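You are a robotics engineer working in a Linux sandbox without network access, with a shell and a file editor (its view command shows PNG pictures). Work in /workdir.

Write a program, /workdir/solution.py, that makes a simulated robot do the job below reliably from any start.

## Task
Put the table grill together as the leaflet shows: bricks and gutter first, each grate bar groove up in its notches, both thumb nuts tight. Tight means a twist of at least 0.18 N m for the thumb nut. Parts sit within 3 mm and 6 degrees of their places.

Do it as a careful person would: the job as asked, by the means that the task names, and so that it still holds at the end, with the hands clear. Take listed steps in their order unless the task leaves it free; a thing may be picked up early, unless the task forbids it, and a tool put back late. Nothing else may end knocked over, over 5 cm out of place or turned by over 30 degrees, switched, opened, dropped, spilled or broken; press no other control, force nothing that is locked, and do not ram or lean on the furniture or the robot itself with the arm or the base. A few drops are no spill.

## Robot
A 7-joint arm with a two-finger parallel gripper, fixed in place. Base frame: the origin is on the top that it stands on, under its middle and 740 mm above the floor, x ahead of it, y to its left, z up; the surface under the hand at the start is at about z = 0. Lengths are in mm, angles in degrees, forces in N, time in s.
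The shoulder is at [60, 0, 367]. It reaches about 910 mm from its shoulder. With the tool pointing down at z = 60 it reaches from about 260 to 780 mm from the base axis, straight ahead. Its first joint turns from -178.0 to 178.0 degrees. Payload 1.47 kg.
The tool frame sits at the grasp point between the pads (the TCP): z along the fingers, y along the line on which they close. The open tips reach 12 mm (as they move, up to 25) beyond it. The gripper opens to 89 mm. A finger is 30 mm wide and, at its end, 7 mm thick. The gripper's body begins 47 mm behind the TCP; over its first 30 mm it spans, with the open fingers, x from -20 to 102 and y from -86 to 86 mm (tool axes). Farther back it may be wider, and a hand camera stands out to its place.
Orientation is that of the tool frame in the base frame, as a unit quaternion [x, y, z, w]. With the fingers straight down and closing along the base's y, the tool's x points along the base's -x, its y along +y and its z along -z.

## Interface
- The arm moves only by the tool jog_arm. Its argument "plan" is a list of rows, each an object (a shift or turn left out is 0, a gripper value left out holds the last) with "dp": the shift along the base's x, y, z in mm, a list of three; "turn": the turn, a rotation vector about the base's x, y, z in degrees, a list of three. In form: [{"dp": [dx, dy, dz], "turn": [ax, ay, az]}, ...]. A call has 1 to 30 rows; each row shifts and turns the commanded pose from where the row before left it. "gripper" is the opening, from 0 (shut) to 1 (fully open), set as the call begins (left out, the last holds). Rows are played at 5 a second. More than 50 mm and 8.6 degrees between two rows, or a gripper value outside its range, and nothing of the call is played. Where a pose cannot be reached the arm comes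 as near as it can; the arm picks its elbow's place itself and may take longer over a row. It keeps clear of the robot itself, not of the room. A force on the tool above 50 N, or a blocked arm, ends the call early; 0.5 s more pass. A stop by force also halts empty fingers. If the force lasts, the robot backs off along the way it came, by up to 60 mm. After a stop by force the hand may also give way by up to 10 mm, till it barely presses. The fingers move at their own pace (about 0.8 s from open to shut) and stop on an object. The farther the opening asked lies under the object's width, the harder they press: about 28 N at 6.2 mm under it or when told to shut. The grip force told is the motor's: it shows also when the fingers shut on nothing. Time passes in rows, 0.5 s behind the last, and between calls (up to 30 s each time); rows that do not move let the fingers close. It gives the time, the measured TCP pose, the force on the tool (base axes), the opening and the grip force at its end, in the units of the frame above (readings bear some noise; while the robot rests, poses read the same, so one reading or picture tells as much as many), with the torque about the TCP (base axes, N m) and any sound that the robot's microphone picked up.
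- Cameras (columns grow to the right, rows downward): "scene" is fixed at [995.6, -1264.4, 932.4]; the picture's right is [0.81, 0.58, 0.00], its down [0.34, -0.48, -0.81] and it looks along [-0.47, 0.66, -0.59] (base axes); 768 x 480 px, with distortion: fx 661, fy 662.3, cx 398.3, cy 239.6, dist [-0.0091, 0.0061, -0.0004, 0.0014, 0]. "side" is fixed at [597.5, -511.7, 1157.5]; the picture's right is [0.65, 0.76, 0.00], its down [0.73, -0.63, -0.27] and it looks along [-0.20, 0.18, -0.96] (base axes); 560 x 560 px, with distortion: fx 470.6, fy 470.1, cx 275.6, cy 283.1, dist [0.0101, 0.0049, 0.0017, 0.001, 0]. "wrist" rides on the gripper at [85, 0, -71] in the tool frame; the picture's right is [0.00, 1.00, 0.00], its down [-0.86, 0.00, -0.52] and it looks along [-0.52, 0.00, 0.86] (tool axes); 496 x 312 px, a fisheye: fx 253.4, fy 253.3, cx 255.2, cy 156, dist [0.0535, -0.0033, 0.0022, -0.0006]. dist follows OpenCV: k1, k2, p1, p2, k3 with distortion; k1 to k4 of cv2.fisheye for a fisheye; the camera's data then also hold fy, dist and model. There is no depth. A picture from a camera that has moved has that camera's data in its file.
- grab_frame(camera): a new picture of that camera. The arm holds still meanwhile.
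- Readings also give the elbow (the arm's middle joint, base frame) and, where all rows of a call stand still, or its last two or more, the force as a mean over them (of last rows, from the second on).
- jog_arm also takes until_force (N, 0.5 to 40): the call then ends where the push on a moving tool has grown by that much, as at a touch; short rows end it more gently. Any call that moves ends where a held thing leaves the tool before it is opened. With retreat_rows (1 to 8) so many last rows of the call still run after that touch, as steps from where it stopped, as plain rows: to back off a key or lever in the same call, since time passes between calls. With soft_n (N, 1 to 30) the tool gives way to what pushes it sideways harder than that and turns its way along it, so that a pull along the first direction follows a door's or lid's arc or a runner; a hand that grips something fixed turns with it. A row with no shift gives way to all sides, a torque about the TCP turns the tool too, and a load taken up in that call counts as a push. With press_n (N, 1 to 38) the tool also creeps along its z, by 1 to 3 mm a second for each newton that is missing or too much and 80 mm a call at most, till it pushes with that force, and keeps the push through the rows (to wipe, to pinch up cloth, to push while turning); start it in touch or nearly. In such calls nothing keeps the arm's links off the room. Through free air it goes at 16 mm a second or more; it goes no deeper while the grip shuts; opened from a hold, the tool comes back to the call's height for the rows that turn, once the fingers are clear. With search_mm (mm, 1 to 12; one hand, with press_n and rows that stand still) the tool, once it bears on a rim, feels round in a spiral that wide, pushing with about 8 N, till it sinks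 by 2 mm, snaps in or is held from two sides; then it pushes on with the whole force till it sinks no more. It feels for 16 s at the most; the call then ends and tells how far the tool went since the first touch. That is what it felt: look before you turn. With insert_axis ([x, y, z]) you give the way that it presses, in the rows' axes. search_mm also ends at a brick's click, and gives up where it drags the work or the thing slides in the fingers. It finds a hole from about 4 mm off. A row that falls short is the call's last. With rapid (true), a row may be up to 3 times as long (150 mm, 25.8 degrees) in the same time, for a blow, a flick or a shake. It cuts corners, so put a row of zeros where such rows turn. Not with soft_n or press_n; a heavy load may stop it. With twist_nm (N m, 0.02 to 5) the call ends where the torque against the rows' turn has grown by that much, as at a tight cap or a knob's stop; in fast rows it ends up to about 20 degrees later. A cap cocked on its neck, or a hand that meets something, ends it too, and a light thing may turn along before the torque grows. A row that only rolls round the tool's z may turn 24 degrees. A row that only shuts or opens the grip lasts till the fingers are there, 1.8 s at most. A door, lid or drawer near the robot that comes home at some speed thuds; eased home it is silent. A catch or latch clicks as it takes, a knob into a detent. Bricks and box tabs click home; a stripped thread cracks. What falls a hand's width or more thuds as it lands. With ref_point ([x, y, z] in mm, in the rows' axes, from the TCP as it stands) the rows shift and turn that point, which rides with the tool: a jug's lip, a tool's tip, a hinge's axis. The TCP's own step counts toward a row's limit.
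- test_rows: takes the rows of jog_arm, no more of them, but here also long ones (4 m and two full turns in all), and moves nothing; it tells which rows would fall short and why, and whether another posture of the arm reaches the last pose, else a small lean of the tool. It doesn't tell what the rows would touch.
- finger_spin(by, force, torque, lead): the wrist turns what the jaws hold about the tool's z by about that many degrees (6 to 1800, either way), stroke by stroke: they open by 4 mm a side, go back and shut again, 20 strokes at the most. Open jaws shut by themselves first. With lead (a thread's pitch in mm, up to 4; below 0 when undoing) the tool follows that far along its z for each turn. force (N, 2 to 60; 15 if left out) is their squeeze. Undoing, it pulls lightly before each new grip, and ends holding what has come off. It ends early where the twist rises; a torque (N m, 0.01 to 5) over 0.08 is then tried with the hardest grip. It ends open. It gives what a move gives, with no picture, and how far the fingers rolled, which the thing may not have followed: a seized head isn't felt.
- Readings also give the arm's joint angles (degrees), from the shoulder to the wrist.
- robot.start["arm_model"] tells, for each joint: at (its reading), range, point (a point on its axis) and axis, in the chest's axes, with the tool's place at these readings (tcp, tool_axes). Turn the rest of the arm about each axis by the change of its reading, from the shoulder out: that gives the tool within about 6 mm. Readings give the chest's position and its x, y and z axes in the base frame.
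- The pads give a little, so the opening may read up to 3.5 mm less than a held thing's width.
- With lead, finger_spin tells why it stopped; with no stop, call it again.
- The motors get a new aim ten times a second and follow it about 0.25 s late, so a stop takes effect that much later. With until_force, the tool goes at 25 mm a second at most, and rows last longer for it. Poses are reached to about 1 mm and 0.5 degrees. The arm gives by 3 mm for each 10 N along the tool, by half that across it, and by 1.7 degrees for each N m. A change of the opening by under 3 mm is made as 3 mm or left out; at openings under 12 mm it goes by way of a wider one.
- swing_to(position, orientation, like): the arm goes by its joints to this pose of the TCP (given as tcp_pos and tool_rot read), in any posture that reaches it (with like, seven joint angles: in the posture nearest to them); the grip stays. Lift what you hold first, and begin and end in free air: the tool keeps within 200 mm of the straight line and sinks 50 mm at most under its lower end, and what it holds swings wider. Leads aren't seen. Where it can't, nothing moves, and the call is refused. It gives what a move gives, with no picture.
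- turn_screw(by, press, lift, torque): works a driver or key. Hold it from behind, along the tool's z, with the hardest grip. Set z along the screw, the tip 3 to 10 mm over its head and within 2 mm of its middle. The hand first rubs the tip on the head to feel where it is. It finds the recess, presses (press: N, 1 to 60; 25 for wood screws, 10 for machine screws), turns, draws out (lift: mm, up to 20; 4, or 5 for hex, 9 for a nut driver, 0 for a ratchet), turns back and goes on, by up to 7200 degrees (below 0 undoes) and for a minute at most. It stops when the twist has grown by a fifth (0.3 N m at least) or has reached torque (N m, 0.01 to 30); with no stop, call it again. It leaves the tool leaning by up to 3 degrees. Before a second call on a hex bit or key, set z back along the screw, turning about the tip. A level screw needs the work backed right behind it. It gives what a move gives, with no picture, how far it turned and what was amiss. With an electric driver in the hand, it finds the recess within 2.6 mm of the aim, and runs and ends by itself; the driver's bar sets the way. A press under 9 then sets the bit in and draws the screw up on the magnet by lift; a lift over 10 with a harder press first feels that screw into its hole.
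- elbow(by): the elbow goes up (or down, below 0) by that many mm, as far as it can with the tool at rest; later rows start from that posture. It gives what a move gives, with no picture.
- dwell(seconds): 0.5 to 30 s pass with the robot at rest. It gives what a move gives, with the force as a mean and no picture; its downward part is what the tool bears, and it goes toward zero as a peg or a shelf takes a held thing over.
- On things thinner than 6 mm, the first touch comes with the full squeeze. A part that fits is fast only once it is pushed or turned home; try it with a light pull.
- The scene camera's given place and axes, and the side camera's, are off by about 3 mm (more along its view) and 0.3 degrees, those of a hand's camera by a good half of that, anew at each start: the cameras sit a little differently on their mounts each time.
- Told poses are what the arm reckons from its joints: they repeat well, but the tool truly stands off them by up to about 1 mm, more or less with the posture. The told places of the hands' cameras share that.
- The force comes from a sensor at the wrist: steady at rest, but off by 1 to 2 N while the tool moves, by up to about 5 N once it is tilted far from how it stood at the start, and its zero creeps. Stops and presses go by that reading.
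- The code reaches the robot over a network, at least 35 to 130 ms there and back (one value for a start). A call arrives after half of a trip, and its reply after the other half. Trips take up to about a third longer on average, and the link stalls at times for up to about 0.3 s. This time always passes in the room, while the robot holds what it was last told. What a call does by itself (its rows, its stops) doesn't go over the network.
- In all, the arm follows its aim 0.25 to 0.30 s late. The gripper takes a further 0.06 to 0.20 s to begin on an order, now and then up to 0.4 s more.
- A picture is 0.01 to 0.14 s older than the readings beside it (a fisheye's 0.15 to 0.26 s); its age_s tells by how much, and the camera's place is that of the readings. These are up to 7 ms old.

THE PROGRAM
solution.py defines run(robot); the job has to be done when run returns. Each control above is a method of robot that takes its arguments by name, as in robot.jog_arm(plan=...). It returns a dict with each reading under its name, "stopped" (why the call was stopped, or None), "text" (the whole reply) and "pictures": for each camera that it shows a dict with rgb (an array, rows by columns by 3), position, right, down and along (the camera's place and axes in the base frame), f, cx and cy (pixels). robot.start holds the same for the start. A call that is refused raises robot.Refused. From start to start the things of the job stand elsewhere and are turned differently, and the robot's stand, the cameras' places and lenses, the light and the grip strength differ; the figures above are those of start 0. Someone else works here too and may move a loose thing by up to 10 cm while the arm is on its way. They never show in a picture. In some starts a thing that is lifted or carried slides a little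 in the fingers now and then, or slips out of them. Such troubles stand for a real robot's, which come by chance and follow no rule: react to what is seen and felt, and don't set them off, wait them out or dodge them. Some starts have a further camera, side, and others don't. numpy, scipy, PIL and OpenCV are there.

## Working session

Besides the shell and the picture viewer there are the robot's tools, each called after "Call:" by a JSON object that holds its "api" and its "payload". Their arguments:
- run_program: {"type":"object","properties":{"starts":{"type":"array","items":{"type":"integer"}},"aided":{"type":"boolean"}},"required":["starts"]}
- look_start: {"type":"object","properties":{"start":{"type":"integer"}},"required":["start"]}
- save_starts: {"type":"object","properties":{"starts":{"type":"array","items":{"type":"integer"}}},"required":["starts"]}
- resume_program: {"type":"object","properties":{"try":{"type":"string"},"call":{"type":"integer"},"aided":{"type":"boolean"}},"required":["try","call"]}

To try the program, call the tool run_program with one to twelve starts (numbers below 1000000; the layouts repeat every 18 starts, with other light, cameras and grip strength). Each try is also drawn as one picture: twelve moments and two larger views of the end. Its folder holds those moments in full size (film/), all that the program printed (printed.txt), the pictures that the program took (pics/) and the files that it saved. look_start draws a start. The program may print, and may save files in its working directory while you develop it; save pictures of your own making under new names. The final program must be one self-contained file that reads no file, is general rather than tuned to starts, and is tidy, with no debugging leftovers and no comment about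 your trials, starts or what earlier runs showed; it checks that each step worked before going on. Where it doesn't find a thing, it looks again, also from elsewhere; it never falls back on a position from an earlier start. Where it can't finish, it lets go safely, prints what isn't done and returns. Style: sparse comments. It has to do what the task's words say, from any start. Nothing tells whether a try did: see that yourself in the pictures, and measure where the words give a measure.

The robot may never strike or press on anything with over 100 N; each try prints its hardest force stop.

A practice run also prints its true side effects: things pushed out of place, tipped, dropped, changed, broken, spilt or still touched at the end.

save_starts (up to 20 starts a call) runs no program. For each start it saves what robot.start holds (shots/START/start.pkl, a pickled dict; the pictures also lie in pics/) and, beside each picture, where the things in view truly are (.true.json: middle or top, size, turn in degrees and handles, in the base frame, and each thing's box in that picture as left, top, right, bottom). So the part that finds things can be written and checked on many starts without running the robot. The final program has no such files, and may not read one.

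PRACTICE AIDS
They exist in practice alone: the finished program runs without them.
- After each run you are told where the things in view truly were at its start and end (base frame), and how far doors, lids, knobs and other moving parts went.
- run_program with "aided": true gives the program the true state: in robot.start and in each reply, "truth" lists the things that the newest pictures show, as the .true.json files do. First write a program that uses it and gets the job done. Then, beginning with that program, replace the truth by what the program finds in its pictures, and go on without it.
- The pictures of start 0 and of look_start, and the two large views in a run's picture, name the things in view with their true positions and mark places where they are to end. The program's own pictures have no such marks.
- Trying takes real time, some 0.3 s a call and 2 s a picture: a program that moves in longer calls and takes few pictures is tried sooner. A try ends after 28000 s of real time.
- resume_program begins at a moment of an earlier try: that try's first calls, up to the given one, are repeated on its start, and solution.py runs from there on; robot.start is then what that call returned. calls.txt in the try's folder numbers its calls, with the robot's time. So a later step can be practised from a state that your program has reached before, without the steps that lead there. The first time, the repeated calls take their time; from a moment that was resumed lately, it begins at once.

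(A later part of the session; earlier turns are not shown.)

```bash
cd /workdir && cat src/d_vision.py
```

```text
class View:
    """A wrist picture. `camera` is the camera's pose, with the mount's correction."""

    def __init__(self, picture, tool, opening, correction):
        self.tool, self.hand = tool, hand(round(opening))
        self.image = (255 * (picture["rgb"] / 255) ** 0.7).astype(np.float32)
        self.focus, self.middle = np.array([picture["f"], picture["fy"]]), np.array([picture["cx"], picture["cy"]])
        self.bend = np.r_[picture["dist"][::-1], 1]
        axes = Rotation.from_matrix(np.c_[picture["right"], picture["down"], picture["along"]]).as_matrix()
        self.told = rigid(apply(tool, CAMERA_PLACE), axes)
        self.camera = self.told @ correction

    def project(self, points):
        local = apply(inv(self.camera), points)
        radius = np.hypot(local[..., :1], local[..., 1:2]) + 1e-9
        angle = np.arctan2(radius, local[..., 2:])
        return local[..., :2] / radius * angle * np.polyval(self.bend, angle ** 2) * self.focus + self.middle

    def sample(self, image, pixels, method=cv2.INTER_LINEAR):
        return cv2.remap(image, pixels.astype(np.float32), None, method)

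    def shows(self, points, things):
        """Which points lie in the picture, with neither the hand nor these (shape, pose) before them."""
        pixels = self.project(points)
        seen = ((pixels > 4) & (pixels < np.array(self.image.shape[1::-1]) - 5)).all(1)
        for shape, pose in [(self.hand, self.tool), *things]:
            local, eye = apply(inv(pose), points), apply(inv(pose), self.camera[:3, 3])
            near = np.flatnonzero(seen & blocked(local, eye, shape.bounds + (-2, 2)))
            seen[near] = ~blocked(local[near], eye, shape.core)
        return seen

    def clear(self):
        """The part of the picture that the fingers leave free."""
        mask = np.ones(self.image.shape[:2], np.float32)
        for box in self.hand.core:
            corners = self.project(apply(self.tool, list(itertools.product(*box))))
            cv2.fillConvexPoly(mask, cv2.convexHull(corners.round().astype(np.int32)), 0)
        return mask

    def traces(self, shape, pose, things, reach):
        """The visible edge points of a shape and how the picture changes across them."""
        points, along = apply(pose, shape.edges[:, :3]), shape.edges[:, 3:] @ pose[:3, :3].T
        pixels = self.project(points)
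        tangent = self.project(points + along) - pixels
        length = norm(tangent, axis=1)
        seen = self.shows(points, [(shape, pose), *things]) & (length * norm(points - self.camera[:3, 3], axis=1) > 90)
        if seen.sum() < 6:
            return None
        points, pixels, tangent = points[seen], pixels[seen], tangent[seen] / length[seen, None]
        normal = tangent[:, ::-1] * (-1, 1)
        offsets = np.arange(-reach - 1, reach + 1.1, 0.25)
        across = pixels[:, None] + offsets[:, None] * normal[:, None]
        profile = sum(self.sample(self.image, across + k * tangent[:, None], cv2.INTER_CUBIC) for k in (-1.2, 0, 1.2))
        slope = (profile[:, 4:] - profile[:, :-4]) / 3
        gain = np.stack([((self.project(points + step) - pixels) * normal).sum(1) for step in np.eye(3) / 10], 1) * 10
        return Traces(points, gain, offsets[2:-2], slope)


@dataclass
class Traces:
    points: np.ndarray
    gain: np.ndarray
    offsets: np.ndarray
    slope: np.ndarray

    @classmethod
    def joined(cls, several):
        if several := [each for each in several if each]:
            points, gain, slope = map(np.concatenate, zip(*((each.points, each.gain, each.slope) for each in several)))
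            return cls(points, gain, several[0].offsets, slope)
        return None

    def jacobian(self, pose):
        """Pixels across each edge for each mm and degree along the axes of the pose."""
        gain, points = self.gain @ pose[:3, :3], apply(inv(pose), self.points)
        return np.c_[gain, np.radians(np.cross(points, gain))]

    def nearest(self, reach):
        """Offset and weight of the best edge near each point. Bright areas spread a little in pictures."""
        strength, rows = norm(self.slope, axis=2), np.arange(len(self.slope))
        inner, offsets = strength[:, 1:-1], self.offsets[1:-1]
        merit = inner * (inner >= strength[:, :-2]) * (inner > strength[:, 2:]) * np.exp(-0.5 * (offsets / reach) ** 2)
        best = merit.argmax(1) + 1
        before, peak, after = (strength[rows, best + k] for k in (-1, 0, 1))
        offset = self.offsets[best] + 0.125 * (before - after) / np.minimum(before - 2 * peak + after, -1e-6)
        offset += 0.3 * np.sign(self.slope[rows, best].sum(1))
        return offset, (merit.max(1) > 0) * (peak > 7) * np.minimum(peak / 25, 1) ** 2


def refine(views, shape, pose, spread, things=(), axes=np.eye(4), credit=0):
    """Fits a shape's pose to the edges in the views.

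    `spread` tells how far it may shift and turn along `axes`, which are given in the shape's own frame.
    Returns the pose and the share of its edges that the picture shows: of the long ones or the ends, whichever is less.
    """
    change, prior = np.zeros(6), np.diag(1 / (np.array(spread) + 1e-4) ** 2)
    for reach in (3, 2.5, 2, 1.5, 1.2, 1.2):
        moved = pose @ axes @ from_vector(change)
        traces = Traces.joined(view.traces(shape, moved @ inv(axes), things, reach) for view in views)
        if not traces:
            return pose, credit / (credit + 1)
        jacobian, (offset, weight) = traces.jacobian(moved), traces.nearest(reach)
        step = np.zeros(6)
        for _ in range(3):
            trust = weight / (1 + ((offset - jacobian @ step) / (0.4 * reach)) ** 2)
            step = np.linalg.solve(jacobian.T * trust @ jacobian + prior, jacobian.T @ (trust * offset) - prior @ change)
        change += step
    matched = (weight > 0.2) & (np.abs(offset - jacobian @ step) < 1)
    telling = np.abs(traces.jacobian(moved @ inv(axes))[:, :2])
    share = min((matched @ telling + credit) / (telling.sum(0) + credit + 1))
    return pose @ axes @ from_vector(change) @ inv(axes), share


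def slide(view, shape, pose, things, reach=60):
    """The pose, shifted along its length to where the view shows the shape's long top edges begin and end."""
    half, side, top = shape.edges[:, :3].max(0)
    ridges = np.vstack([line((-half - reach, y, top), (half + reach, y, top), 1) for y in (-side, side)])
    traces = view.traces(shape.showing(ridges), pose, things, 1)
    if not traces:
        return pose
    x, strength = apply(inv(pose), traces.points)[:, 0], np.minimum(norm(traces.slope, axis=2).max(1) / 22, 1)
    shifts = np.arange(-reach, reach + 1)
    covered = np.abs(x - shifts[:, None]) < half
    usual = np.median(strength[covered[reach]]) if covered[reach].any() else 1
    return pose @ frame(shifts[np.argmax(covered @ (strength - usual / 2) - np.abs(shifts) / 100)])


def fit(view, kind, pose, things):
    """The pose of a part that lies about here, and the share of its edges that the view shows."""
    shape, shiny = kind.shape, kind.colour is silvery
    if shiny:
        shape = shape.showing(shape.edges[shape.edges[:, 2] > 8])  # the sides mirror the table
    pose, share = refine([view], shape, pose, (4, 4, 0, 0, 0, 0 if kind is NUT else 3), things)
    if shiny:
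        pose, share = refine([view], shape, slide(view, shape, pose, things), (1.5, 1, 0, 0, 0, 1), things)
    return pose, share


def calibrate(views, shape, pose):
    """Fits the correction of the camera's mount along with the pose of a shape that lies on the table."""
    spread = np.r_[10, 10, 0.3, 0.05, 0.05, 5, 2.5, 2.5, 2.5, 0.2, 0.2, 0.2]
    change, prior = np.zeros(12), np.diag(1 / spread ** 2)
    for reach in (5, 4, 3, 3, 2.5, 2, 1.5, 1.2, 1.2, 1.2):
        moved, rows = pose @ from_vector(change[:6]), []
        for view in views:
            view.camera = view.told @ from_vector(change[6:])
            traces = view.traces(shape, moved, (), reach)
            if traces:
                rows.append(np.c_[traces.jacobian(moved), -traces.jacobian(view.camera), *traces.nearest(reach)])
        jacobian, offset, weight = np.split(np.vstack(rows), (12, 13), axis=1)
        weighted = jacobian * weight / (1 + (offset / (0.4 * reach)) ** 2)
        change += np.linalg.solve(weighted.T @ jacobian + prior, weighted.T @ offset[:, 0] - prior @ change)
    return from_vector(change[6:]), pose @ from_vector(change[:6])


CELL = 2.0


def features(image, seen, colour):
    """Two layers of edge direction and one of the colour's match."""
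    image = cv2.GaussianBlur(image, None, 1)
    dx, dy = (cv2.Sobel(image, -1, *order) / 8 for order in ((1, 0), (0, 1)))
    cos, sin, energy = (dy * dy - dx * dx).sum(2), -2 * (dx * dy).sum(2), (dx * dx + dy * dy).sum(2)
    layers = np.dstack([cos / (energy + 30), sin / (energy + 30), colour(*cv2.split(image + 1))])
    layers *= cv2.erode(seen, np.ones((7, 7)))[..., None]
    return cv2.GaussianBlur(layers.astype(np.float32), None, 1)


def plan_view(view, centre, height, cells, colour):
    """The picture's features as a map of a level plane."""
    steps = np.arange(-2 * cells[0], 2 * cells[0] + 1) * CELL / 2, np.arange(-2 * cells[1], 2 * cells[1] + 1) * CELL / 2
    x, y = np.meshgrid(*steps)
    pixels = view.project(np.dstack([x + centre[0], y + centre[1], np.full_like(x, height)]))
    return features(view.sample(view.image, pixels), view.sample(view.clear, pixels), colour)[::2, ::2]


def stencil(shape, height, yaw, cells, tinted):
    """What plan_view shows of a shape's edges at one height, and of its top."""
    def mark(points, layer, values):
        spots = (apply(frame(yaw=yaw), points)[:, :2] / CELL + cells).round().astype(int)
        np.add.at(layers[..., layer], (spots[:, 1], spots[:, 0]), values)

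    layers = np.zeros((2 * cells[1] + 1, 2 * cells[0] + 1, 3), np.float32)
    edges = shape.edges[(np.abs(shape.edges[:, 2] - height) < 3) & (shape.edges[:, 5] == 0)]
    twice = 2 * (np.arctan2(edges[:, 4], edges[:, 3]) + np.radians(yaw))
    lengthwise = np.abs(edges[:, 3]) > 0.7
    weights = np.where(lengthwise, lengthwise.sum(), (~lengthwise).sum()) ** -0.6
    mark(edges[:, :3], 0, np.cos(twice) * weights / weights.sum())
    mark(edges[:, :3], 1, np.sin(twice) * weights / weights.sum())
    if tinted:
        inside, around = shape.cover
        mark(inside, 2, 1 / len(inside))
        mark(around, 2, -1 / len(around))
    return layers


def search(view, shape, heights, colour, least, guess, reach, swing):
    """Scores and level poses within reach (mm) and swing (degrees) of a guess where the view shows the shape, best first."""
    radius = norm(np.abs(shape.bounds[0, :2]).max(1))
    turns = int(swing * np.radians(radius) / (1.5 * CELL) + 0.5)
    yaws = heading(guess) + (np.linspace(-swing, swing, 2 * turns + 1) if turns else np.zeros(1))
    corners = np.vstack([apply(frame(yaw=yaw), shape.corners) for yaw in yaws])
    cells = (corners.max(0)[:2] / CELL).astype(int) + 8
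    margin = (np.broadcast_to(reach, 2) / CELL).astype(int)
    scores = 0
    for index, height in enumerate(heights):
        plan = plan_view(view, guess[:2, 3], guess[2, 3] + height, cells + margin, colour)
        scores += np.array([cv2.matchTemplate(plan, stencil(shape, height, yaw, cells, index == 0), cv2.TM_CCORR)
                            for yaw in yaws]) / len(heights)
    best, found = scores.max(0), []
    x, y = np.meshgrid(*(np.arange(-count, count + 1) * CELL for count in margin))
    spots = np.dstack([x, y, 0 * x]) + guess[:3, 3]
    while len(found) < 12 and best.max() > least:
        row, column = np.unravel_index(best.argmax(), best.shape)
        pose = frame(*spots[row, column], yaws[scores[:, row, column].argmax()])
        found.append((best.max(), pose))
        best[(np.abs(apply(inv(pose), spots)[..., :2]) < np.diff(shape.bounds[0, :2]).T - 1).all(2)] = -1
    return found
```

```bash
cd /workdir && sed -n 1,360p src/e_job.py
```

```text
CARRY_HEIGHT = 155
HEADROOM = 305  # how far to the left of the firebox the raised wrist is clear of the fireplace
ATTEMPTS = 15
FIRST_LOOKS = ((290, -330, 0), (420, -120, 0), (250, -520, -90))
# Camera places (x and y from the firebox, yaw, pitch), what tends to lie there, and how much doubt that allows.
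LOOKOUTS = (
    ((260, -90, 0, 20), (BRICK, NUT), 0),
    ((260, 190, 0, 20), (NUT, HANDLE, BRICK), 0),
    ((175, 290, 0, 10), (RAIL, GUTTER, SHIELD, HANDLE), 0),
    ((80, 390, 90, 10), (RAIL, GUTTER, SHIELD, HANDLE), 0),
    ((80, -320, -90, 20), (BAR,), 0.27),
)
FURTHER_LOOKOUTS = ((260, 290, 0, 20), (130, 350, 90, 10), (150, 230, 0, 10), (170, 0, 0, 10), (260, -120, 0, 20),
                    (170, -300, -90, 20), (0, -340, -90, 20))
# Places in the firebox's frame where a fallen part can be laid down: before it, and for a rail across its rim.
BENCH = [frame(x, y, 0, yaw) for x in range(-155, 206, 45) for y in (-170, -205, -240) for yaw in range(0, 360, 30)]
RIM = [frame(side * 44, 31, 100, yaw - side * 31) for side in (-1, 1) for yaw in (0, 180)]
# Where to try a part that catches: a spiral, drawn out along the fingers' pads, with small turns.
NUDGES = [frame(*0.36 * k ** 0.55 * np.array([1.3 * np.cos(2.4 * k), 0.75 * np.sin(2.4 * k)]),
                yaw=min(0.04 * k, 0.45) * np.sin(1.7 * k)) for k in range(2, 52)]
SAG = 4.5  # how far a part may slide down in the fingers
TWIST = 0.26  # N m, with a margin over the 0.18 that count as tight


class Workplace:
    """What is known of the things on the table, and the looks that tell it."""

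    def __init__(self, robot):
        self.arm = Arm(robot)
        self.correction = np.eye(4)
        self.box = None
        self.area = None
        self.parts, self.racks, self.misses = [], [], []

    def things(self, *but, box=None):
        """The known (shape, pose) on the table."""
        box = self.box if box is None else box
        parts = [(part.kind.shape, part.pose if part.seat is None else box @ part.seat)
                 for part in self.parts if part not in but]
        return [(FIREBOX, box), *parts, (ROBOT_FOOT, np.eye(4))]

    def loose(self, kind):
        return [part for part in self.parts if part.kind is kind and part.seat is None]

    def vacant(self, kind):
        return [seat for seat in kind.seats if not any(part.seat is seat for part in self.parts)]

    def missing(self, kind):
        return len(kind.seats) - sum(part.kind is kind for part in self.parts)

    def miss(self, part, means):
        """Notes that the part has not been moved by this pose of the tool or this shift."""
        self.misses.append((part.kind.middle(part.pose), means))
        return False

    def missed(self, kind, pose):
        """How often the hand has failed to move a part from this pose."""
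        return sum(norm(middle - kind.middle(pose)) < 4 for middle, _ in self.misses)

    def clearance(self, shape, pose, part, limit=5):
        """How near a shape comes to things other than the part, up to the limit."""
        near = [thing for thing in self.things(part) + self.racks if norm(thing[1][:2, 3] - pose[:2, 3]) < 350]
        return min([gap(shape, pose, *thing, limit) for thing in near], default=limit)

    def inset(self, shape, pose):
        """How far a shape lies within the area of the job's things."""
        points = apply(pose, shape.corners)[:, :2]
        return min((points - self.area[:, 0]).min(), (self.area[:, 1] - points).min())

    def overhang(self, tool, opening):
        """The cost of reaching out beyond the job's things, where furniture may stand."""
        points = apply(tool, hand(opening).skin[::8])[:, :2]
        return max(0, (self.area[:, 0] - 50 - points).max(), (points - self.area[:, 1] - (150, 40)).max()) / 5

    def aloft(self, tool, rise=0.0):
        """The tool's pose, raised: clear of the robot's foot, and with the wrist leaning in from the table's end."""
        x, y, z = tool[:3, 3]
        _, aside, up = apply(tool, WRIST) - (x, y, z)
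        allowed = np.arcsin(np.clip((self.box[1, 3] + HEADROOM - y) / np.hypot(aside, up), -0.5, 1))
        lean = frame(roll=max(0, np.degrees(np.arctan2(aside, up) - allowed)))
        return rigid((max(x, 305) if abs(y) < 190 else x, y, z + rise), (lean @ tool)[:3, :3])

    def look(self, pose=None):
        if pose is not None:
            self.arm.swing(pose)
        self.arm.wait()
        return View(self.arm.picture(), self.arm.pose, self.arm.width, self.correction)

    def viewpoint(self, camera, target):
        """A pose of the tool that has the camera in this place and the target in the picture, if there is one."""
        for turn in sorted(range(-150, 181, 30), key=abs):
            yaw = heading(self.arm.aim) + turn
            ahead, _, up = apply(frame(yaw=-yaw), target - camera)
            pitch = 20 + np.degrees(np.arctan2(ahead, -up))
            tool = downward(*camera, yaw, pitch) @ inv(frame(*CAMERA_PLACE))
            if (-5 < pitch < 45 and norm(tool[:2, 3]) > 290 and np.allclose(self.aloft(tool), tool)
                    and self.overhang(tool, 12) < 2 and self.arm.posture(tool) is not None):
                return tool
        return None

    def look_around(self, kind, pose):
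        """Views from up to three sides of a part that may lie about here."""
        middle, views = kind.middle(pose), []
        height = max(300, apply(pose, kind.shape.corners)[:, 2].max() + 150)
        self.arm.grip(12)
        for across in (-115, 115, 0, -190, 190, -55, 55, -250, 250):
            cameras = (apply(frame(*middle[:2], height, heading(pose)), (along, across, 0)) for along in (0, -90, 90))
            tools = (self.viewpoint(camera, middle) for camera in cameras)
            if len(views) < 3 and (tool := next((tool for tool in tools if tool is not None), None)) is not None:
                with contextlib.suppress(Barred):
                    views.append(self.look(tool))
        return views

    def find_firebox(self):
        for swing, (x, y, yaw) in itertools.product((30, 180), FIRST_LOOKS):
            view = self.look(downward(x, y, 250, yaw))
            for _, pose in search(view, FIREBOX, (100, 76, 35), dark, 0.25, frame(x, y, 0, 90), 120, swing)[:1]:
                turned = [downward(*(pose[:2, 3] + 35 * np.array(corner)), 250, yaw)
                          for corner, yaw in (((1, -1), 90), ((1, 1), -90), ((1, 0), 180))]
                views = [view] + [self.look(tool) for tool in turned]
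                correction, self.box = calibrate(views, FIREBOX, pose)
                if all(refine([each], FIREBOX, self.box, (1, 1, 0, 0, 0, 0.5))[1] > 0.5 for each in views):
                    self.correction = correction
                    self.arm.keep_out = FIREPLACE + self.box[:3, 3:]
                    return
        raise Trouble("the firebox was not found")

    def fit_firebox(self, view, guess, spread):
        return refine([view], FIREBOX_TOP, guess, (spread, spread, 0, 0, 0, spread / 2), self.things(box=guess)[1:])

    def refind_firebox(self, part):
        """Looks at the whole firebox, with the part in hand, in case that it has been moved."""
        for ahead in (0, 70, -50):
            view = self.look(downward(*self.box[:2, 3], 270, heading(self.arm.aim)) @ frame(ahead))
            part.pose = view.tool @ part.held
            guesses = [guess for reach, swing in ((20, 8), (110, 25))
                       for _, guess in search(view, FIREBOX_TOP, (100, 76), dark, 0, self.box, reach, swing)[:1]]
            pose, share = max((self.fit_firebox(view, guess, 4) for guess in (self.box, *guesses)), key=lambda fit: fit[1])
            if share > 0.5:
                self.box = pose if norm(difference(self.box, pose)) > 2 else self.box
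                return
        raise Trouble("the firebox is not where it was")

    def detect(self, view, kind, guess, reach, swing, things, allowance=0.0):
        """The level poses about the guess, clear of the things, where the view shows a part of the kind; best first."""
        swing, least = 0 if kind is NUT else swing, kind.merit - allowance
        solids, candidates, found = things + self.racks * (kind.rest == 0), [], []
        for score, pose in search(view, kind.shape, kind.levels, kind.colour, least - 1, guess, reach, swing):
            if any(gap(kind.shape, pose, *thing) < -3 for thing in solids):
                continue
            pose, share = fit(view, kind, pose, things)
            if score + share > least and share > 0.5 - allowance and self.missed(kind, pose) < 3:
                candidates.append((score + share, pose))
        for _, pose in sorted(candidates, key=lambda candidate: -candidate[0]):
            if all(gap(kind.shape, pose, *thing) > -1 for thing in things + [(kind.shape, other) for other in found]):
                found.append(pose)
        return found

    def survey(self, *kinds):
        """Looks for the missing parts of these kinds: where they tend to lie, there again from aside, elsewhere."""
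        aside = [(np.add(place, (-40, -30, 0, 0)), likely, max(doubt, 0.15)) for place, likely, doubt in LOOKOUTS]
        further = [(place, LEAFLET_ORDER, 0) for place in FURTHER_LOOKOUTS]
        for (x, y, yaw, pitch), likely, allowance in (*LOOKOUTS, *aside, *further):
            wanted = [kind for kind in likely if kind in kinds and self.missing(kind)]
            camera = downward(*(self.box[:2, 3] + (x, y)), 305, yaw, pitch)
            tool = camera @ inv(frame(*CAMERA_PLACE))
            if not wanted or self.arm.posture(tool) is None:
                continue
            view = self.look(tool)
            for kind in wanted:
                guess = frame(*apply(camera, (-150, 0, 250))[:2], kind.rest, 90 * (kind is BAR))
                swing = 90 if kind in (BRICK, HANDLE) or likely is LEAFLET_ORDER else 30
                found = self.detect(view, kind, guess, 230, swing, self.things(), allowance)
                self.parts += [Part(kind, pose) for pose in found[:self.missing(kind)]]

    def sight(self, part):
        """Looks for a fallen part about its pose. False if it isn't seen."""
        views = self.look_around(part.kind, part.pose)
        if len(views) < 2:
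            return False
        sighting = NutSighting if part.kind is NUT else Sighting
        pose = sighting(views, part.kind, part.pose, self.things(part) + self.racks).result()
        if pose is not None:
            part.pose = part.kind.grounded(pose)
        return pose is not None

    def locate(self, part):
        """Finds a fallen part, searching ever farther around. False if it isn't found."""
        kind, last = part.kind, part.pose
        around = [shift(length, bearing) @ last for length in (130, 260) for bearing in range(0, 360, 60)]
        for guess in [last] + [pose for pose in around if self.inset(NUT.shape, pose) > -40]:
            part.pose = guess
            if self.sight(part) and (norm(kind.middle(part.pose)[:2] - kind.middle(guess)[:2]) < 25
                                     and abs(part.pose[:3, 0] @ guess[:3, 0]) > 0.9 or self.sight(part)):
                return True
        return False

    def prepare(self):
        self.find_firebox()
        self.survey(*LEAFLET_ORDER)
        for rack, kinds in ((RAIL_RACK, (RAIL, SHIELD)), (BAR_RACK, (BAR,))):
            if poses := [part.pose for part in self.parts if part.kind in kinds]:
                self.racks.append((rack, frame(*np.mean(poses, 0)[:2, 3], 0, heading(poses[0]))))
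        points = np.vstack([apply(pose, shape.skin) for shape, pose in self.things()[:-1]])
        self.area = np.c_[points.min(0), points.max(0)][:2]


@dataclass
class Plan:
    """How to move a part: by which grip, from which of its equal poses, and to which pose in the firebox's frame."""

    grip: Grip
    take: np.ndarray
    goal: np.ndarray


class Planner(Workplace):
    """Chooses grips and poses that keep the hand clear of things."""

    def above(self, tool, kind, pose):
        """The tool's pose for carrying a part over this pose."""
        heights = apply(pose, kind.shape.corners)[:, 2]
        return self.aloft(tool, max(CARRY_HEIGHT - heights.min(), heights.max() + 75 - tool[2, 3]))

    def vantage(self, tool, kind, pose):
        """The tool's pose, moved on until the camera stands beyond the near end of the part."""
        beyond = apply(inv(tool) @ pose, kind.shape.corners)[:, 0].max() + 5 - CAMERA_PLACE[0]
        further = tool @ frame(max(beyond, 0))
        return tool if self.arm.posture(further) is None else further

    def posture_above(self, tool, kind, pose):
        """The arm's posture above this pose of the tool; None unless both are in reach."""
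        return None if self.arm.posture(tool) is None else self.arm.posture(self.above(tool, kind, pose))

    def room(self, tool, opening, part, margin=-np.inf):
        """The cost of having the hand here, by how near it comes to things; infinite if nearer than the margin."""
        if tilt(tool) < 113 or hand(opening).bottom(tool) < 0.3:
            return np.inf
        least = self.clearance(hand(opening), tool, part)
        return np.inf if least < margin else 5 - least + 4 * max(0, 1.5 - least) + self.overhang(tool, opening)

    def blindness(self, tool):
        """The cost of placing with the camera turned away from the firebox's middle."""
        return norm(apply(inv(self.box) @ tool, CAMERA_PLACE)[:2] * (1, 0.5)) / 100

    def takes(self, part, poses, grips):
        """The costs, grips and poses for taking the part, given the equal poses in which it lies; best first."""
        margin, options = max(1.2 - 0.7 * self.missed(part.kind, poses[0]), -1), []
        for grip, take in itertools.product(grips, poses):
            tool = take @ grip.pose
            cost = grip.cost + self.room(tool, grip.opening, part, margin if grip.lie is not None else -np.inf)
            if grip.lie is not None and cost < np.inf:
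                cost += 8 * sum(norm(difference(tool, miss)) < 10 for _, miss in self.misses)
                if np.inf in (self.room(tool, grip.width, part, margin),
                              self.room(tool @ frame(z=-20), grip.opening, part, margin)):
                    continue
            options.append((cost, grip, take))
        return sorted(options, key=lambda option: option[0])

    def can_take(self, part, pose, grips):
        return any(cost < 14 and self.posture_above(take @ grip.pose, part.kind, take) is not None
                   for cost, grip, take in self.takes(part, part.kind.twins(pose), grips))

    def plan(self, part, grips, poses, goals, limit=np.inf, suits=lambda pose: True):
        """The cheapest way to bring the part to one of the goals for its grip, if any is cheaper than the limit."""
        @functools.cache
        def gives(grip):
            tools = [(self.box @ goal @ inv(grip.held), goal) for goal in goals(grip)]
            options = [(self.room(tool, grip.release, part) + self.blindness(tool), tool, goal) for tool, goal in tools]
            return sorted(options, key=lambda option: option[0])

        def travel(start, end):
            way = (self.arm.forward(joints)[0] for joints in np.linspace(start, end, 7)[1:-1])
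            return abs(end[6] - start[6]) / 200 + max(self.overhang(tool, 40) for tool in way) / 2

        best = None
        for cost, grip, take in self.takes(part, poses, grips):
            if cost >= limit or (start := self.posture_above(take @ grip.pose, part.kind, take)) is None:
                continue
            cost += travel(self.arm.joints, start)
            for more, tool, goal in gives(grip):
                if cost + more >= limit or (end := self.posture_above(tool, part.kind, self.box @ goal)) is None:
                    continue
                more += travel(start, end)
                if cost + more < limit and suits(self.box @ goal):
                    limit, best = cost + more, Plan(grip, take, goal)
        return best

    def plan_seating(self, part, seat, grips, limit=np.inf):
        return self.plan(part, grips, part.kind.twins(part.pose), lambda grip: part.kind.twins(seat), limit)

    def plan_transfer(self, part, grips, stance, later):
        """A way to rest the part on the bench, with a grip's lie in this stance, so that `later` grips can take it."""
        @functools.cache
        def places(lie):
            resting = stance @ inv(np.frombuffer(lie).reshape(4, 4))
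            goals = (spot @ raised(resting, -shape.bottom(resting)) for spot in (RIM if kind is RAIL else BENCH))
            return [goal for goal in goals if (kind is RAIL or self.inset(shape, self.box @ goal) > -10)
                    and is_new(self.box @ goal)
                    and all(self.clearance(shape, raised(self.box @ goal, z), part, 13) > 12 for z in (13, 35, 60))]

        def is_new(pose):
            return max(distance(apply(inv(part.pose) @ pose, shape.corners), shape.bounds)) > 10

        kind, shape = part.kind, part.kind.shape
        poses = kind.twins(part.pose) if kind is NUT else [part.pose]
        poses += [kind.rolled(pose, 180) for pose in poses if kind.reversible]
        return self.plan(part, grips, poses, lambda grip: places(grip.lie.tobytes()), 30,
                         lambda pose: self.can_take(part, pose, later))

    def headroom(self, part, pose):
        """How near the part would come to things if lifted straight up from this pose."""
        return min(self.clearance(part.kind.shape, raised(pose, height), part) for height in range(15, 120, 15))

    def is_free(self, part, pose):
        """Whether the part could be gripped and lifted straight up from this pose."""
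        kind = part.kind
        return (self.headroom(part, pose) > 4
                and any(self.clearance(hand(grip.opening), twin @ grip.pose, part) > 1.5
                        for grip in kind.grips for twin in kind.twins(pose)))

    def plan_tug(self, part):
        """The grip, the tool's pose and the shift by which a part can be drawn free, if there are any."""
        kind, options = part.kind, []
        for cost, grip, take in self.takes(part, kind.twins(part.pose), kind.tugs):
            before = take @ grip.pose @ frame(z=-35)
            if cost < np.inf and self.posture_above(before, kind, take) is not None:
                options.append((cost + self.room(before, grip.opening, part), grip, take @ grip.pose))
        for _, grip, tool in sorted(options, key=lambda option: option[0])[:2]:
            for length, bearing in itertools.product(range(20, 141, 20), range(0, 360, 30)):
                way = [shift(each, bearing) for each in range(10, length + 11, 10)]
                if (self.inset(kind.shape, way[-1] @ part.pose) > -15
                        and all(self.is_free(part, step @ part.pose) for step in way[-2:])
                        and all(self.clearance(kind.shape, step @ part.pose, part) > 2
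                                and self.clearance(hand(grip.opening), step @ tool, part) > 0 for step in way)):
                    return grip, tool, way[-1]
        return None

    def plan_shove(self, part):
        """The pose of the shut hand on top of a fallen part and the shift that gives room to grip it, if any."""
        def presses(way):
            tools = (part.pose @ lie @ frame(share * length, 0, height) for share in (0, -0.2, 0.2, -0.4, 0.4))
            for touch, yaw in itertools.product(tools, range(0, 360, 90)):
                tool = downward(*touch[:3, 3], heading(touch) + yaw) @ frame(z=-tips(0))
                if (all(self.room(step @ tool, 0, part, 1) < 20 for step in way)
                        and self.posture_above(tool, kind, part.pose) is not None):
                    yield tool

        kind, shape, options = part.kind, part.kind.shape, []
        lie, (length, _, height) = kind.topside(part.pose)
        grips = [grip for grip in kind.fetching_grips if grip.cost < 2 and tilt(inv(lie) @ grip.lie) < 1]
        tightness = min(self.clearance(shape, raised(part.pose, 6), part), 0) - 1
        for bearing in range(0, 360, 30):
            way = [np.eye(4)]
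            for reach in range(15, 76, 15):
                pose = shift(reach, bearing) @ part.pose
                if self.clearance(shape, raised(pose, 6), part) < tightness or self.inset(shape, pose) < -15:
                    break
```

```bash
cd /workdir && sed -n 361,710p src/e_job.py; cat src/f_run.py
```

```text
                way = way + [shift(reach, bearing)]
                cost = min((self.room(pose @ grip.pose, grip.opening, part) for grip in grips), default=0)
                cost += sum(8 for _, miss in self.misses if norm(miss - way[-1]) < 15)
                options.append((min(cost, 60) + reach / 15 - 2 * min(self.headroom(part, pose), 0), way))
        for _, way in sorted(options, key=lambda option: option[0])[:10]:
            for tool in presses(way):
                return tool, way[-1]
        return None


class Handler(Planner):
    """Takes parts up and puts them down."""

    def draw_out(self, part, grip, tool, change):
        """Drags a part over the table."""
        arm, before = self.arm, tool @ frame(z=-35)
        high = self.above(before, part.kind, part.pose)
        arm.grip(grip.opening)
        arm.swing(high)
        if arm.move(before, step=5, until_force=8) and arm.move(tool, step=3, until_force=5):
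            arm.grip(0)
            arm.move(change @ raised(tool, 1), step=3, until_force=8)
            part.pose = frame(*(arm.pose - tool)[:2, 3]) @ part.pose
            arm.grip(grip.opening)
        arm.move(arm.aim @ frame(z=-35))
        arm.move(high)

    def shove(self, part, tool, change):
        """Slides a part along by pressing on its top with the shut fingers, in short strokes."""
        arm, count = self.arm, round(norm(change[:3, 3]) / 10)
        high, stroke = self.above(tool, part.kind, part.pose), frame(*change[:3, 3] / count)
        self.miss(part, change)
        arm.grip(0)
        arm.swing(high)
        arm.move(raised(tool, 30), step=5, until_force=8)
        for _ in range(count):
            if self.touch_down(tool[2, 3] - 12) < 0:
                break
            arm.move_to_height(arm.aim[2, 3] - 3.5, step=1)
            if not arm.move(stroke @ arm.aim, step=2, until_force=10):
                break
            part.pose = stroke @ part.pose
            arm.move_to_height(arm.aim[2, 3] + 6)
        arm.move_to_height(arm.aim[2, 3] + 50, step=10)
        arm.move(high)

    def is_still_there(self, part):
        """Looks at the part from close by. After a grasp has failed here, a doubtful look is passed."""
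        kind, view, things = part.kind, self.look(), self.things(part)
        pose, share = refine([view], kind.shape, part.pose, (0.3, 0.3, 0, 0, 0, 0.2), things, credit=20)
        if kind is BAR and hollowness([view], kind, pose, things) < 0.4:
            return False
        return share > 0.4 and norm(difference(part.pose, pose)) < 3 or self.missed(kind, part.pose) > 0

    def line_up(self, part, grip):
        """Centres the fingers on a fallen part by a look from close by."""
        part.pose, _ = refine([self.look()], part.kind.shape, part.pose, (0, 2.5, 0, 0, 0, 1), self.things(part),
                              inv(grip.held))
        return self.arm.move(part.pose @ grip.pose @ frame(z=-30), step=3, until_force=5)

    def pick(self, part, grip):
        """Takes the part and lifts it to carrying height. False if the fingers didn't get it."""
        arm, tool, fallen = self.arm, part.pose @ grip.pose, grip.lie is not None
        high, near = self.above(tool, part.kind, part.pose), tool @ frame(z=-30) if fallen else raised(tool, 30)
        taken = (arm.move(near, step=5, until_force=8)
                 and (self.line_up(part, grip) if fallen else self.is_still_there(part))
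                 and (arm.move(tool := part.pose @ grip.pose, step=3, until_force=5)
                      or fallen and norm(difference(arm.pose, tool)[:3]) < 3))
        if taken:
            arm.grip(0)
            taken = abs(arm.width - grip.width) < (min(7, grip.width / 2) if fallen else 2)
        if taken:
            arm.holding = arm.width
            part.held = frame(*apply(inv(arm.pose), tool[:3, 3]) * (1, 0, 1)) @ grip.held
            if fallen:
                taken = all(arm.move(pose, step=5, until_force=9) for pose in (raised(tool, 40), high))
            else:
                taken = arm.move(raised(tool, 24), step=8)
            if not taken:
                arm.move(tool, step=3, until_force=9)
        if not taken:
            self.miss(part, tool)
            arm.grip(grip.opening)
            if arm.aim[2, 3] < near[2, 3]:
                arm.move(near, step=5)
        arm.move(high)
        return taken

    def touch_down(self, level):
        """Lowers the tool toward this level until it bears. Returns how far above it that is."""
        self.arm.move_to_height(level - 2, step=0.8, until_force=1.5)
        return self.arm.pose[2, 3] - level

    def lower(self, goal, entry, slack):
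        """Feels the held part down to the goal, trying around where it catches. False if it stays caught."""
        arm, level = self.arm, goal[2, 3]
        arm.move(raised(goal, entry + 20))
        arm.move(raised(goal, entry + SAG + 3), step=2.5, until_force=2)
        centre, nudges, lowest = arm.aim, iter(NUDGES), np.inf
        while (height := self.touch_down(level)) > slack:
            arm.move_to_height(level + height + 3)
            if height < lowest - 2.5:
                centre, nudges, lowest = arm.aim, iter(NUDGES), height
                continue
            nudge = next(nudges, None)
            pivot = frame(*centre[:3, 3], heading(centre))
            aside = centre if nudge is None else pivot @ nudge @ inv(pivot) @ centre
            arm.move(raised(aside, arm.aim[2, 3] - centre[2, 3]), step=1, until_force=3)
            if nudge is None:
                return self.touch_down(level) < slack + SAG
        return True

    def rise(self, part):
        """Lifts the hand straight out and up to carrying height."""
        arm, tool = self.arm, self.arm.aim
        high = self.above(tool, part.kind, tool @ part.held)
        if high[2, 3] > tool[2, 3] + 10:
            arm.move_to_height(min(high[2, 3], tool[2, 3] + part.kind.entry + 20), step=10)
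            arm.move(high)

    def let_go(self, part, opening):
        self.arm.grip(opening)
        self.rise(part)

    def put_down(self, part, grip, pose):
        """Brings the held part to this pose on the table or in its rack."""
        arm, tool = self.arm, pose @ inv(part.held)
        arm.swing(self.above(tool, part.kind, pose))
        self.lower(tool, 15, 10)
        arm.move_to_height(tool[2, 3] - 4, step=0.8, until_force=3)
        part.pose = pose
        self.let_go(part, grip.release if grip.lie is None else grip.opening)

    @contextlib.contextmanager
    def putting_back(self, part, grip):
        """Returns the part to where it was if it is still held at the end."""
        home = part.pose
        try:
            yield
        finally:
            if self.arm.holding:
                self.rise(part)
                self.put_down(part, grip, home)

    def hover(self, part, plan):
        part.pose = plan.take
        self.arm.grip(plan.grip.opening)
        self.arm.swing(self.above(plan.take @ plan.grip.pose, part.kind, plan.take))

    def transfer(self, part, plan):
        """Moves a fallen part to its goal on the table. False if the fingers didn't get it."""
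        self.hover(part, plan)
        with self.putting_back(part, plan.grip):
            taken = self.pick(part, plan.grip)
            if taken:
                self.put_down(part, plan.grip, self.box @ plan.goal)
        return taken

    def find_in_hand(self, view, part):
        """Corrects where the part sits in the fingers, if it is of a kind that shows this."""
        part.pose = view.tool @ part.held
        if part.kind.play:
            part.pose, _ = refine([view], part.kind.shape, part.pose, part.kind.play, axes=inv(part.held))
            part.held = inv(view.tool) @ part.pose

    def insert(self, part, goal):
        """Sets the held part into its seat. False if it doesn't go in."""
        kind = part.kind
        view = self.look(self.above(self.box @ goal @ inv(part.held), kind, self.box @ goal))
        self.find_in_hand(view, part)
        box, share = self.fit_firebox(view, self.box, 0.5)
        if share < 0.55 or norm(difference(self.box, box)) > 1.5:
            self.refind_firebox(part)
            box = self.box
            self.arm.swing(self.above(box @ goal @ inv(part.held), kind, box @ goal))
        tool = box @ goal @ inv(part.held)
        # A nut that is upside down misses the thread and sinks onto the handle.
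        return self.lower(tool, kind.entry, kind.slack) and (kind is not NUT or self.arm.pose[2, 3] > tool[2, 3] + 2.5)

    def tighten(self):
        """Spins the held nut down its thread until the twist tells that it is tight."""
        arm, lowest, turned = self.arm, self.arm.pose[2, 3] - 6, 0
        arm.holding = None
        while turned < 4000:
            reply = arm.robot.finger_spin(by=900, torque=TWIST, lead=1)
            arm.read(reply)
            arm.aim, turned = arm.pose, turned + max(reply["fingers rolled"], 300)
            if "rose to the torque" in arm.stopped and turned > 1400:
                return
            arm.move_to_height(max(arm.pose[2, 3], lowest))
        raise Trouble("a thumb nut did not get tight")

    def withdraw(self):
        """Sets down whatever is still held and raises the hand clear."""
        arm = self.arm
        with contextlib.suppress(Trouble, arm.robot.Refused):
            if arm.holding:
                arm.move_to_height(0, step=3, until_force=3)
                arm.grip(arm.width + 10)
        with contextlib.suppress(arm.robot.Refused):
            arm.move_to_height(max(arm.aim[2, 3], 250), step=15)

    def is_seated(self, part, goal):
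        """Looks from where the hand has risen to, and if need be from nearer the firebox's middle."""
        kind, target = part.kind, self.box @ goal
        tool = self.vantage(self.arm.aim, kind, target)
        for share_of_way in (0, 0.3):
            view = self.look(frame(*share_of_way * (self.box[:2, 3] - apply(tool, CAMERA_PLACE)[:2])) @ tool)
            part.pose, share = refine([view], kind.shape, target, (1, 2, 0.5, 0.2, 0.2, 1), self.things(part),
                                      credit=20)
            if share > 0.4 and norm(difference(target, part.pose)[:3]) < 4:
                return True
        return False


class Job(Handler):
    """The leaflet's steps, and what to do when a part has fallen."""

    def carry(self, part, plan):
        """Takes the part to its seat and lets go of it there. False if it stays where it was."""
        with self.putting_back(part, plan.grip):
            if not self.pick(part, plan.grip) or not self.insert(part, plan.goal):
                return False
            if part.kind is NUT:
                self.tighten()
            self.let_go(part, plan.grip.release)
        return True

    def fill(self, seat, part, plan):
        """Takes the part to the seat and checks it there. False if it has to be looked for."""
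        if not self.carry(part, plan):
            return self.missed(part.kind, part.pose) < 2
        part.insertions += 1
        if part.kind is NUT or self.is_seated(part, plan.goal):
            part.seat = seat
        return part.seat is seat

    def is_settled(self, part):
        """Whether a fallen part stands upright where it can be taken the usual way, or has kept to its seat."""
        kind, middle = part.kind, part.kind.middle(part.pose)
        if abs(part.pose[2, 0]) > 0.06 or tilt(part.pose) > (22 if kind is BAR else 9):
            return False
        level = frame(*middle[:2], -kind.shape.bottom(np.eye(4)), heading(part.pose))
        seat = min(self.vacant(kind), key=lambda each: norm(kind.middle(self.box @ each) - middle))
        if norm(kind.middle(self.box @ seat) - middle) < 8:
            level[2, 3] = seat[2, 3]
            if part.insertions > 1:
                part.seat = seat
                return True
        elif kind.rescues or any(gap(kind.shape, level, *rack) < -1 for rack in self.racks):
            level[2, 3] = kind.rest
        if (abs(kind.middle(level)[2] - middle[2]) > (7 if kind is BAR else 4) or self.missed(kind, level) > 1
                or not self.can_take(part, level, kind.grips)):
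            return False
        part.pose = level
        return True

    def fetch(self, part, seat):
        """Takes a fallen part one step nearer to standing upright in a free place. False if no grip will do."""
        kind, flat, on_end = part.kind, np.eye(4), frame(pitch=90)
        upright, rolled = ([grip for grip in kind.fetching_grips if (tilt(grip.lie) < 1) == wanted] for wanted in (1, 0))
        laying, tipping = ([grip for grip in kind.tipping_grips if (tilt(grip.lie) < 1) == wanted] for wanted in (1, 0))
        if kind.rescues:
            if plan := self.plan_seating(part, seat, kind.rescues, 25):
                self.hover(part, plan)
                self.fill(seat, part, plan)
                return True
            plan = self.plan_transfer(part, rolled, flat, kind.rescues)
        elif not (plan := self.plan_transfer(part, upright + laying, flat, kind.grips)):
            if not (plan := self.plan_transfer(part, tipping, on_end, laying)):
                plan = self.plan_transfer(part, rolled, flat, tipping + laying)
            elif self.transfer(part, plan):
                plan = self.plan_transfer(part, laying, flat, kind.grips)
            else:
                return True
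        if plan:
            self.transfer(part, plan)
        return plan is not None

    def set_right(self, part, seat):
        """Fetches a fallen part, or shoves it if it is trapped, gives no hold or has been missed twice."""
        misses = self.missed(part.kind, part.pose)
        if misses % 3 == 2 or misses < 2 and self.headroom(part, part.pose) < -4 or not self.fetch(part, seat):
            if shove := self.plan_shove(part):
                self.shove(part, *shove)
            elif misses < 5:
                self.miss(part, part.pose)
            else:
                raise Trouble(f"a {part.kind.name} has fallen where it cannot be taken up")

    def venture(self, step, part, seat):
        """What the step returns; False if the part slips or the empty hand finds no way."""
        try:
            return step(part, seat)
        except Lost:
            part.pose = self.arm.pose @ part.held
        except Barred:
            if self.arm.holding:
                raise
        return False

    def retrieve(self, part, seat):
        """Finds a part that has fallen, and sees to it until it is seated or can be taken the usual way."""
        for _ in range(ATTEMPTS):
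            if not self.locate(part):
                return self.parts.remove(part)
            if self.is_settled(part):
                return
            self.venture(self.set_right, part, seat)
            if part.seat is not None:
                return
        raise Trouble(f"a fallen {part.kind.name} could not be set right")

    def attempt(self, part, seat):
        """Goes for a loose part. False if it doesn't lie as it should."""
        kind = part.kind
        if kind.tugs and not self.is_free(part, part.pose) and (tug := self.plan_tug(part)):
            self.draw_out(part, *tug)
            return True
        plan = self.plan_seating(part, seat, kind.grips)
        if plan is None:
            return self.miss(part, part.pose)
        self.arm.grip(plan.grip.opening)
        view = self.look(self.vantage(self.above(plan.take @ plan.grip.pose, kind, plan.take), kind, plan.take))
        found = (self.detect(view, kind, plan.take, 20, 8, self.things(part), 0.3)
                 or self.detect(view, kind, plan.take, 120, 90, self.things(part)))
        if not found:
            return self.miss(part, part.pose)
        part.pose = found[0]
        return norm(difference(plan.take, part.pose)) > 8 or self.fill(seat, part, plan)

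    def install(self, kind):
        """Puts one more part of the kind in its place."""
        seat, part = self.vacant(kind)[0], None
        for _ in range(ATTEMPTS):
            if not self.loose(kind):
                self.survey(kind)
            if not self.loose(kind):
                raise Trouble(f"no {kind.name} was found")
            if part not in self.parts:
                part = max(self.loose(kind), key=lambda each: norm(each.pose[:2, 3]))
            if not self.venture(self.attempt, part, seat):
                self.retrieve(part, seat)
            if part.seat is not None:
                return
        raise Trouble(f"a {kind.name} could not be put in place")


def run(robot):
    job = Job(robot)
    try:
        job.prepare()
        for kind in LEAFLET_ORDER:
            while job.vacant(kind):
                job.install(kind)
    except (Trouble, robot.Refused) as trouble:
        print(f"Stopped: {trouble}.")
    job.withdraw()
    undone = [f"{len(job.vacant(kind))} x {kind.name}" for kind in LEAFLET_ORDER if job.vacant(kind)]
    print("Not in place: " + ", ".join(undone) if undone else "The grill is put together.")
```

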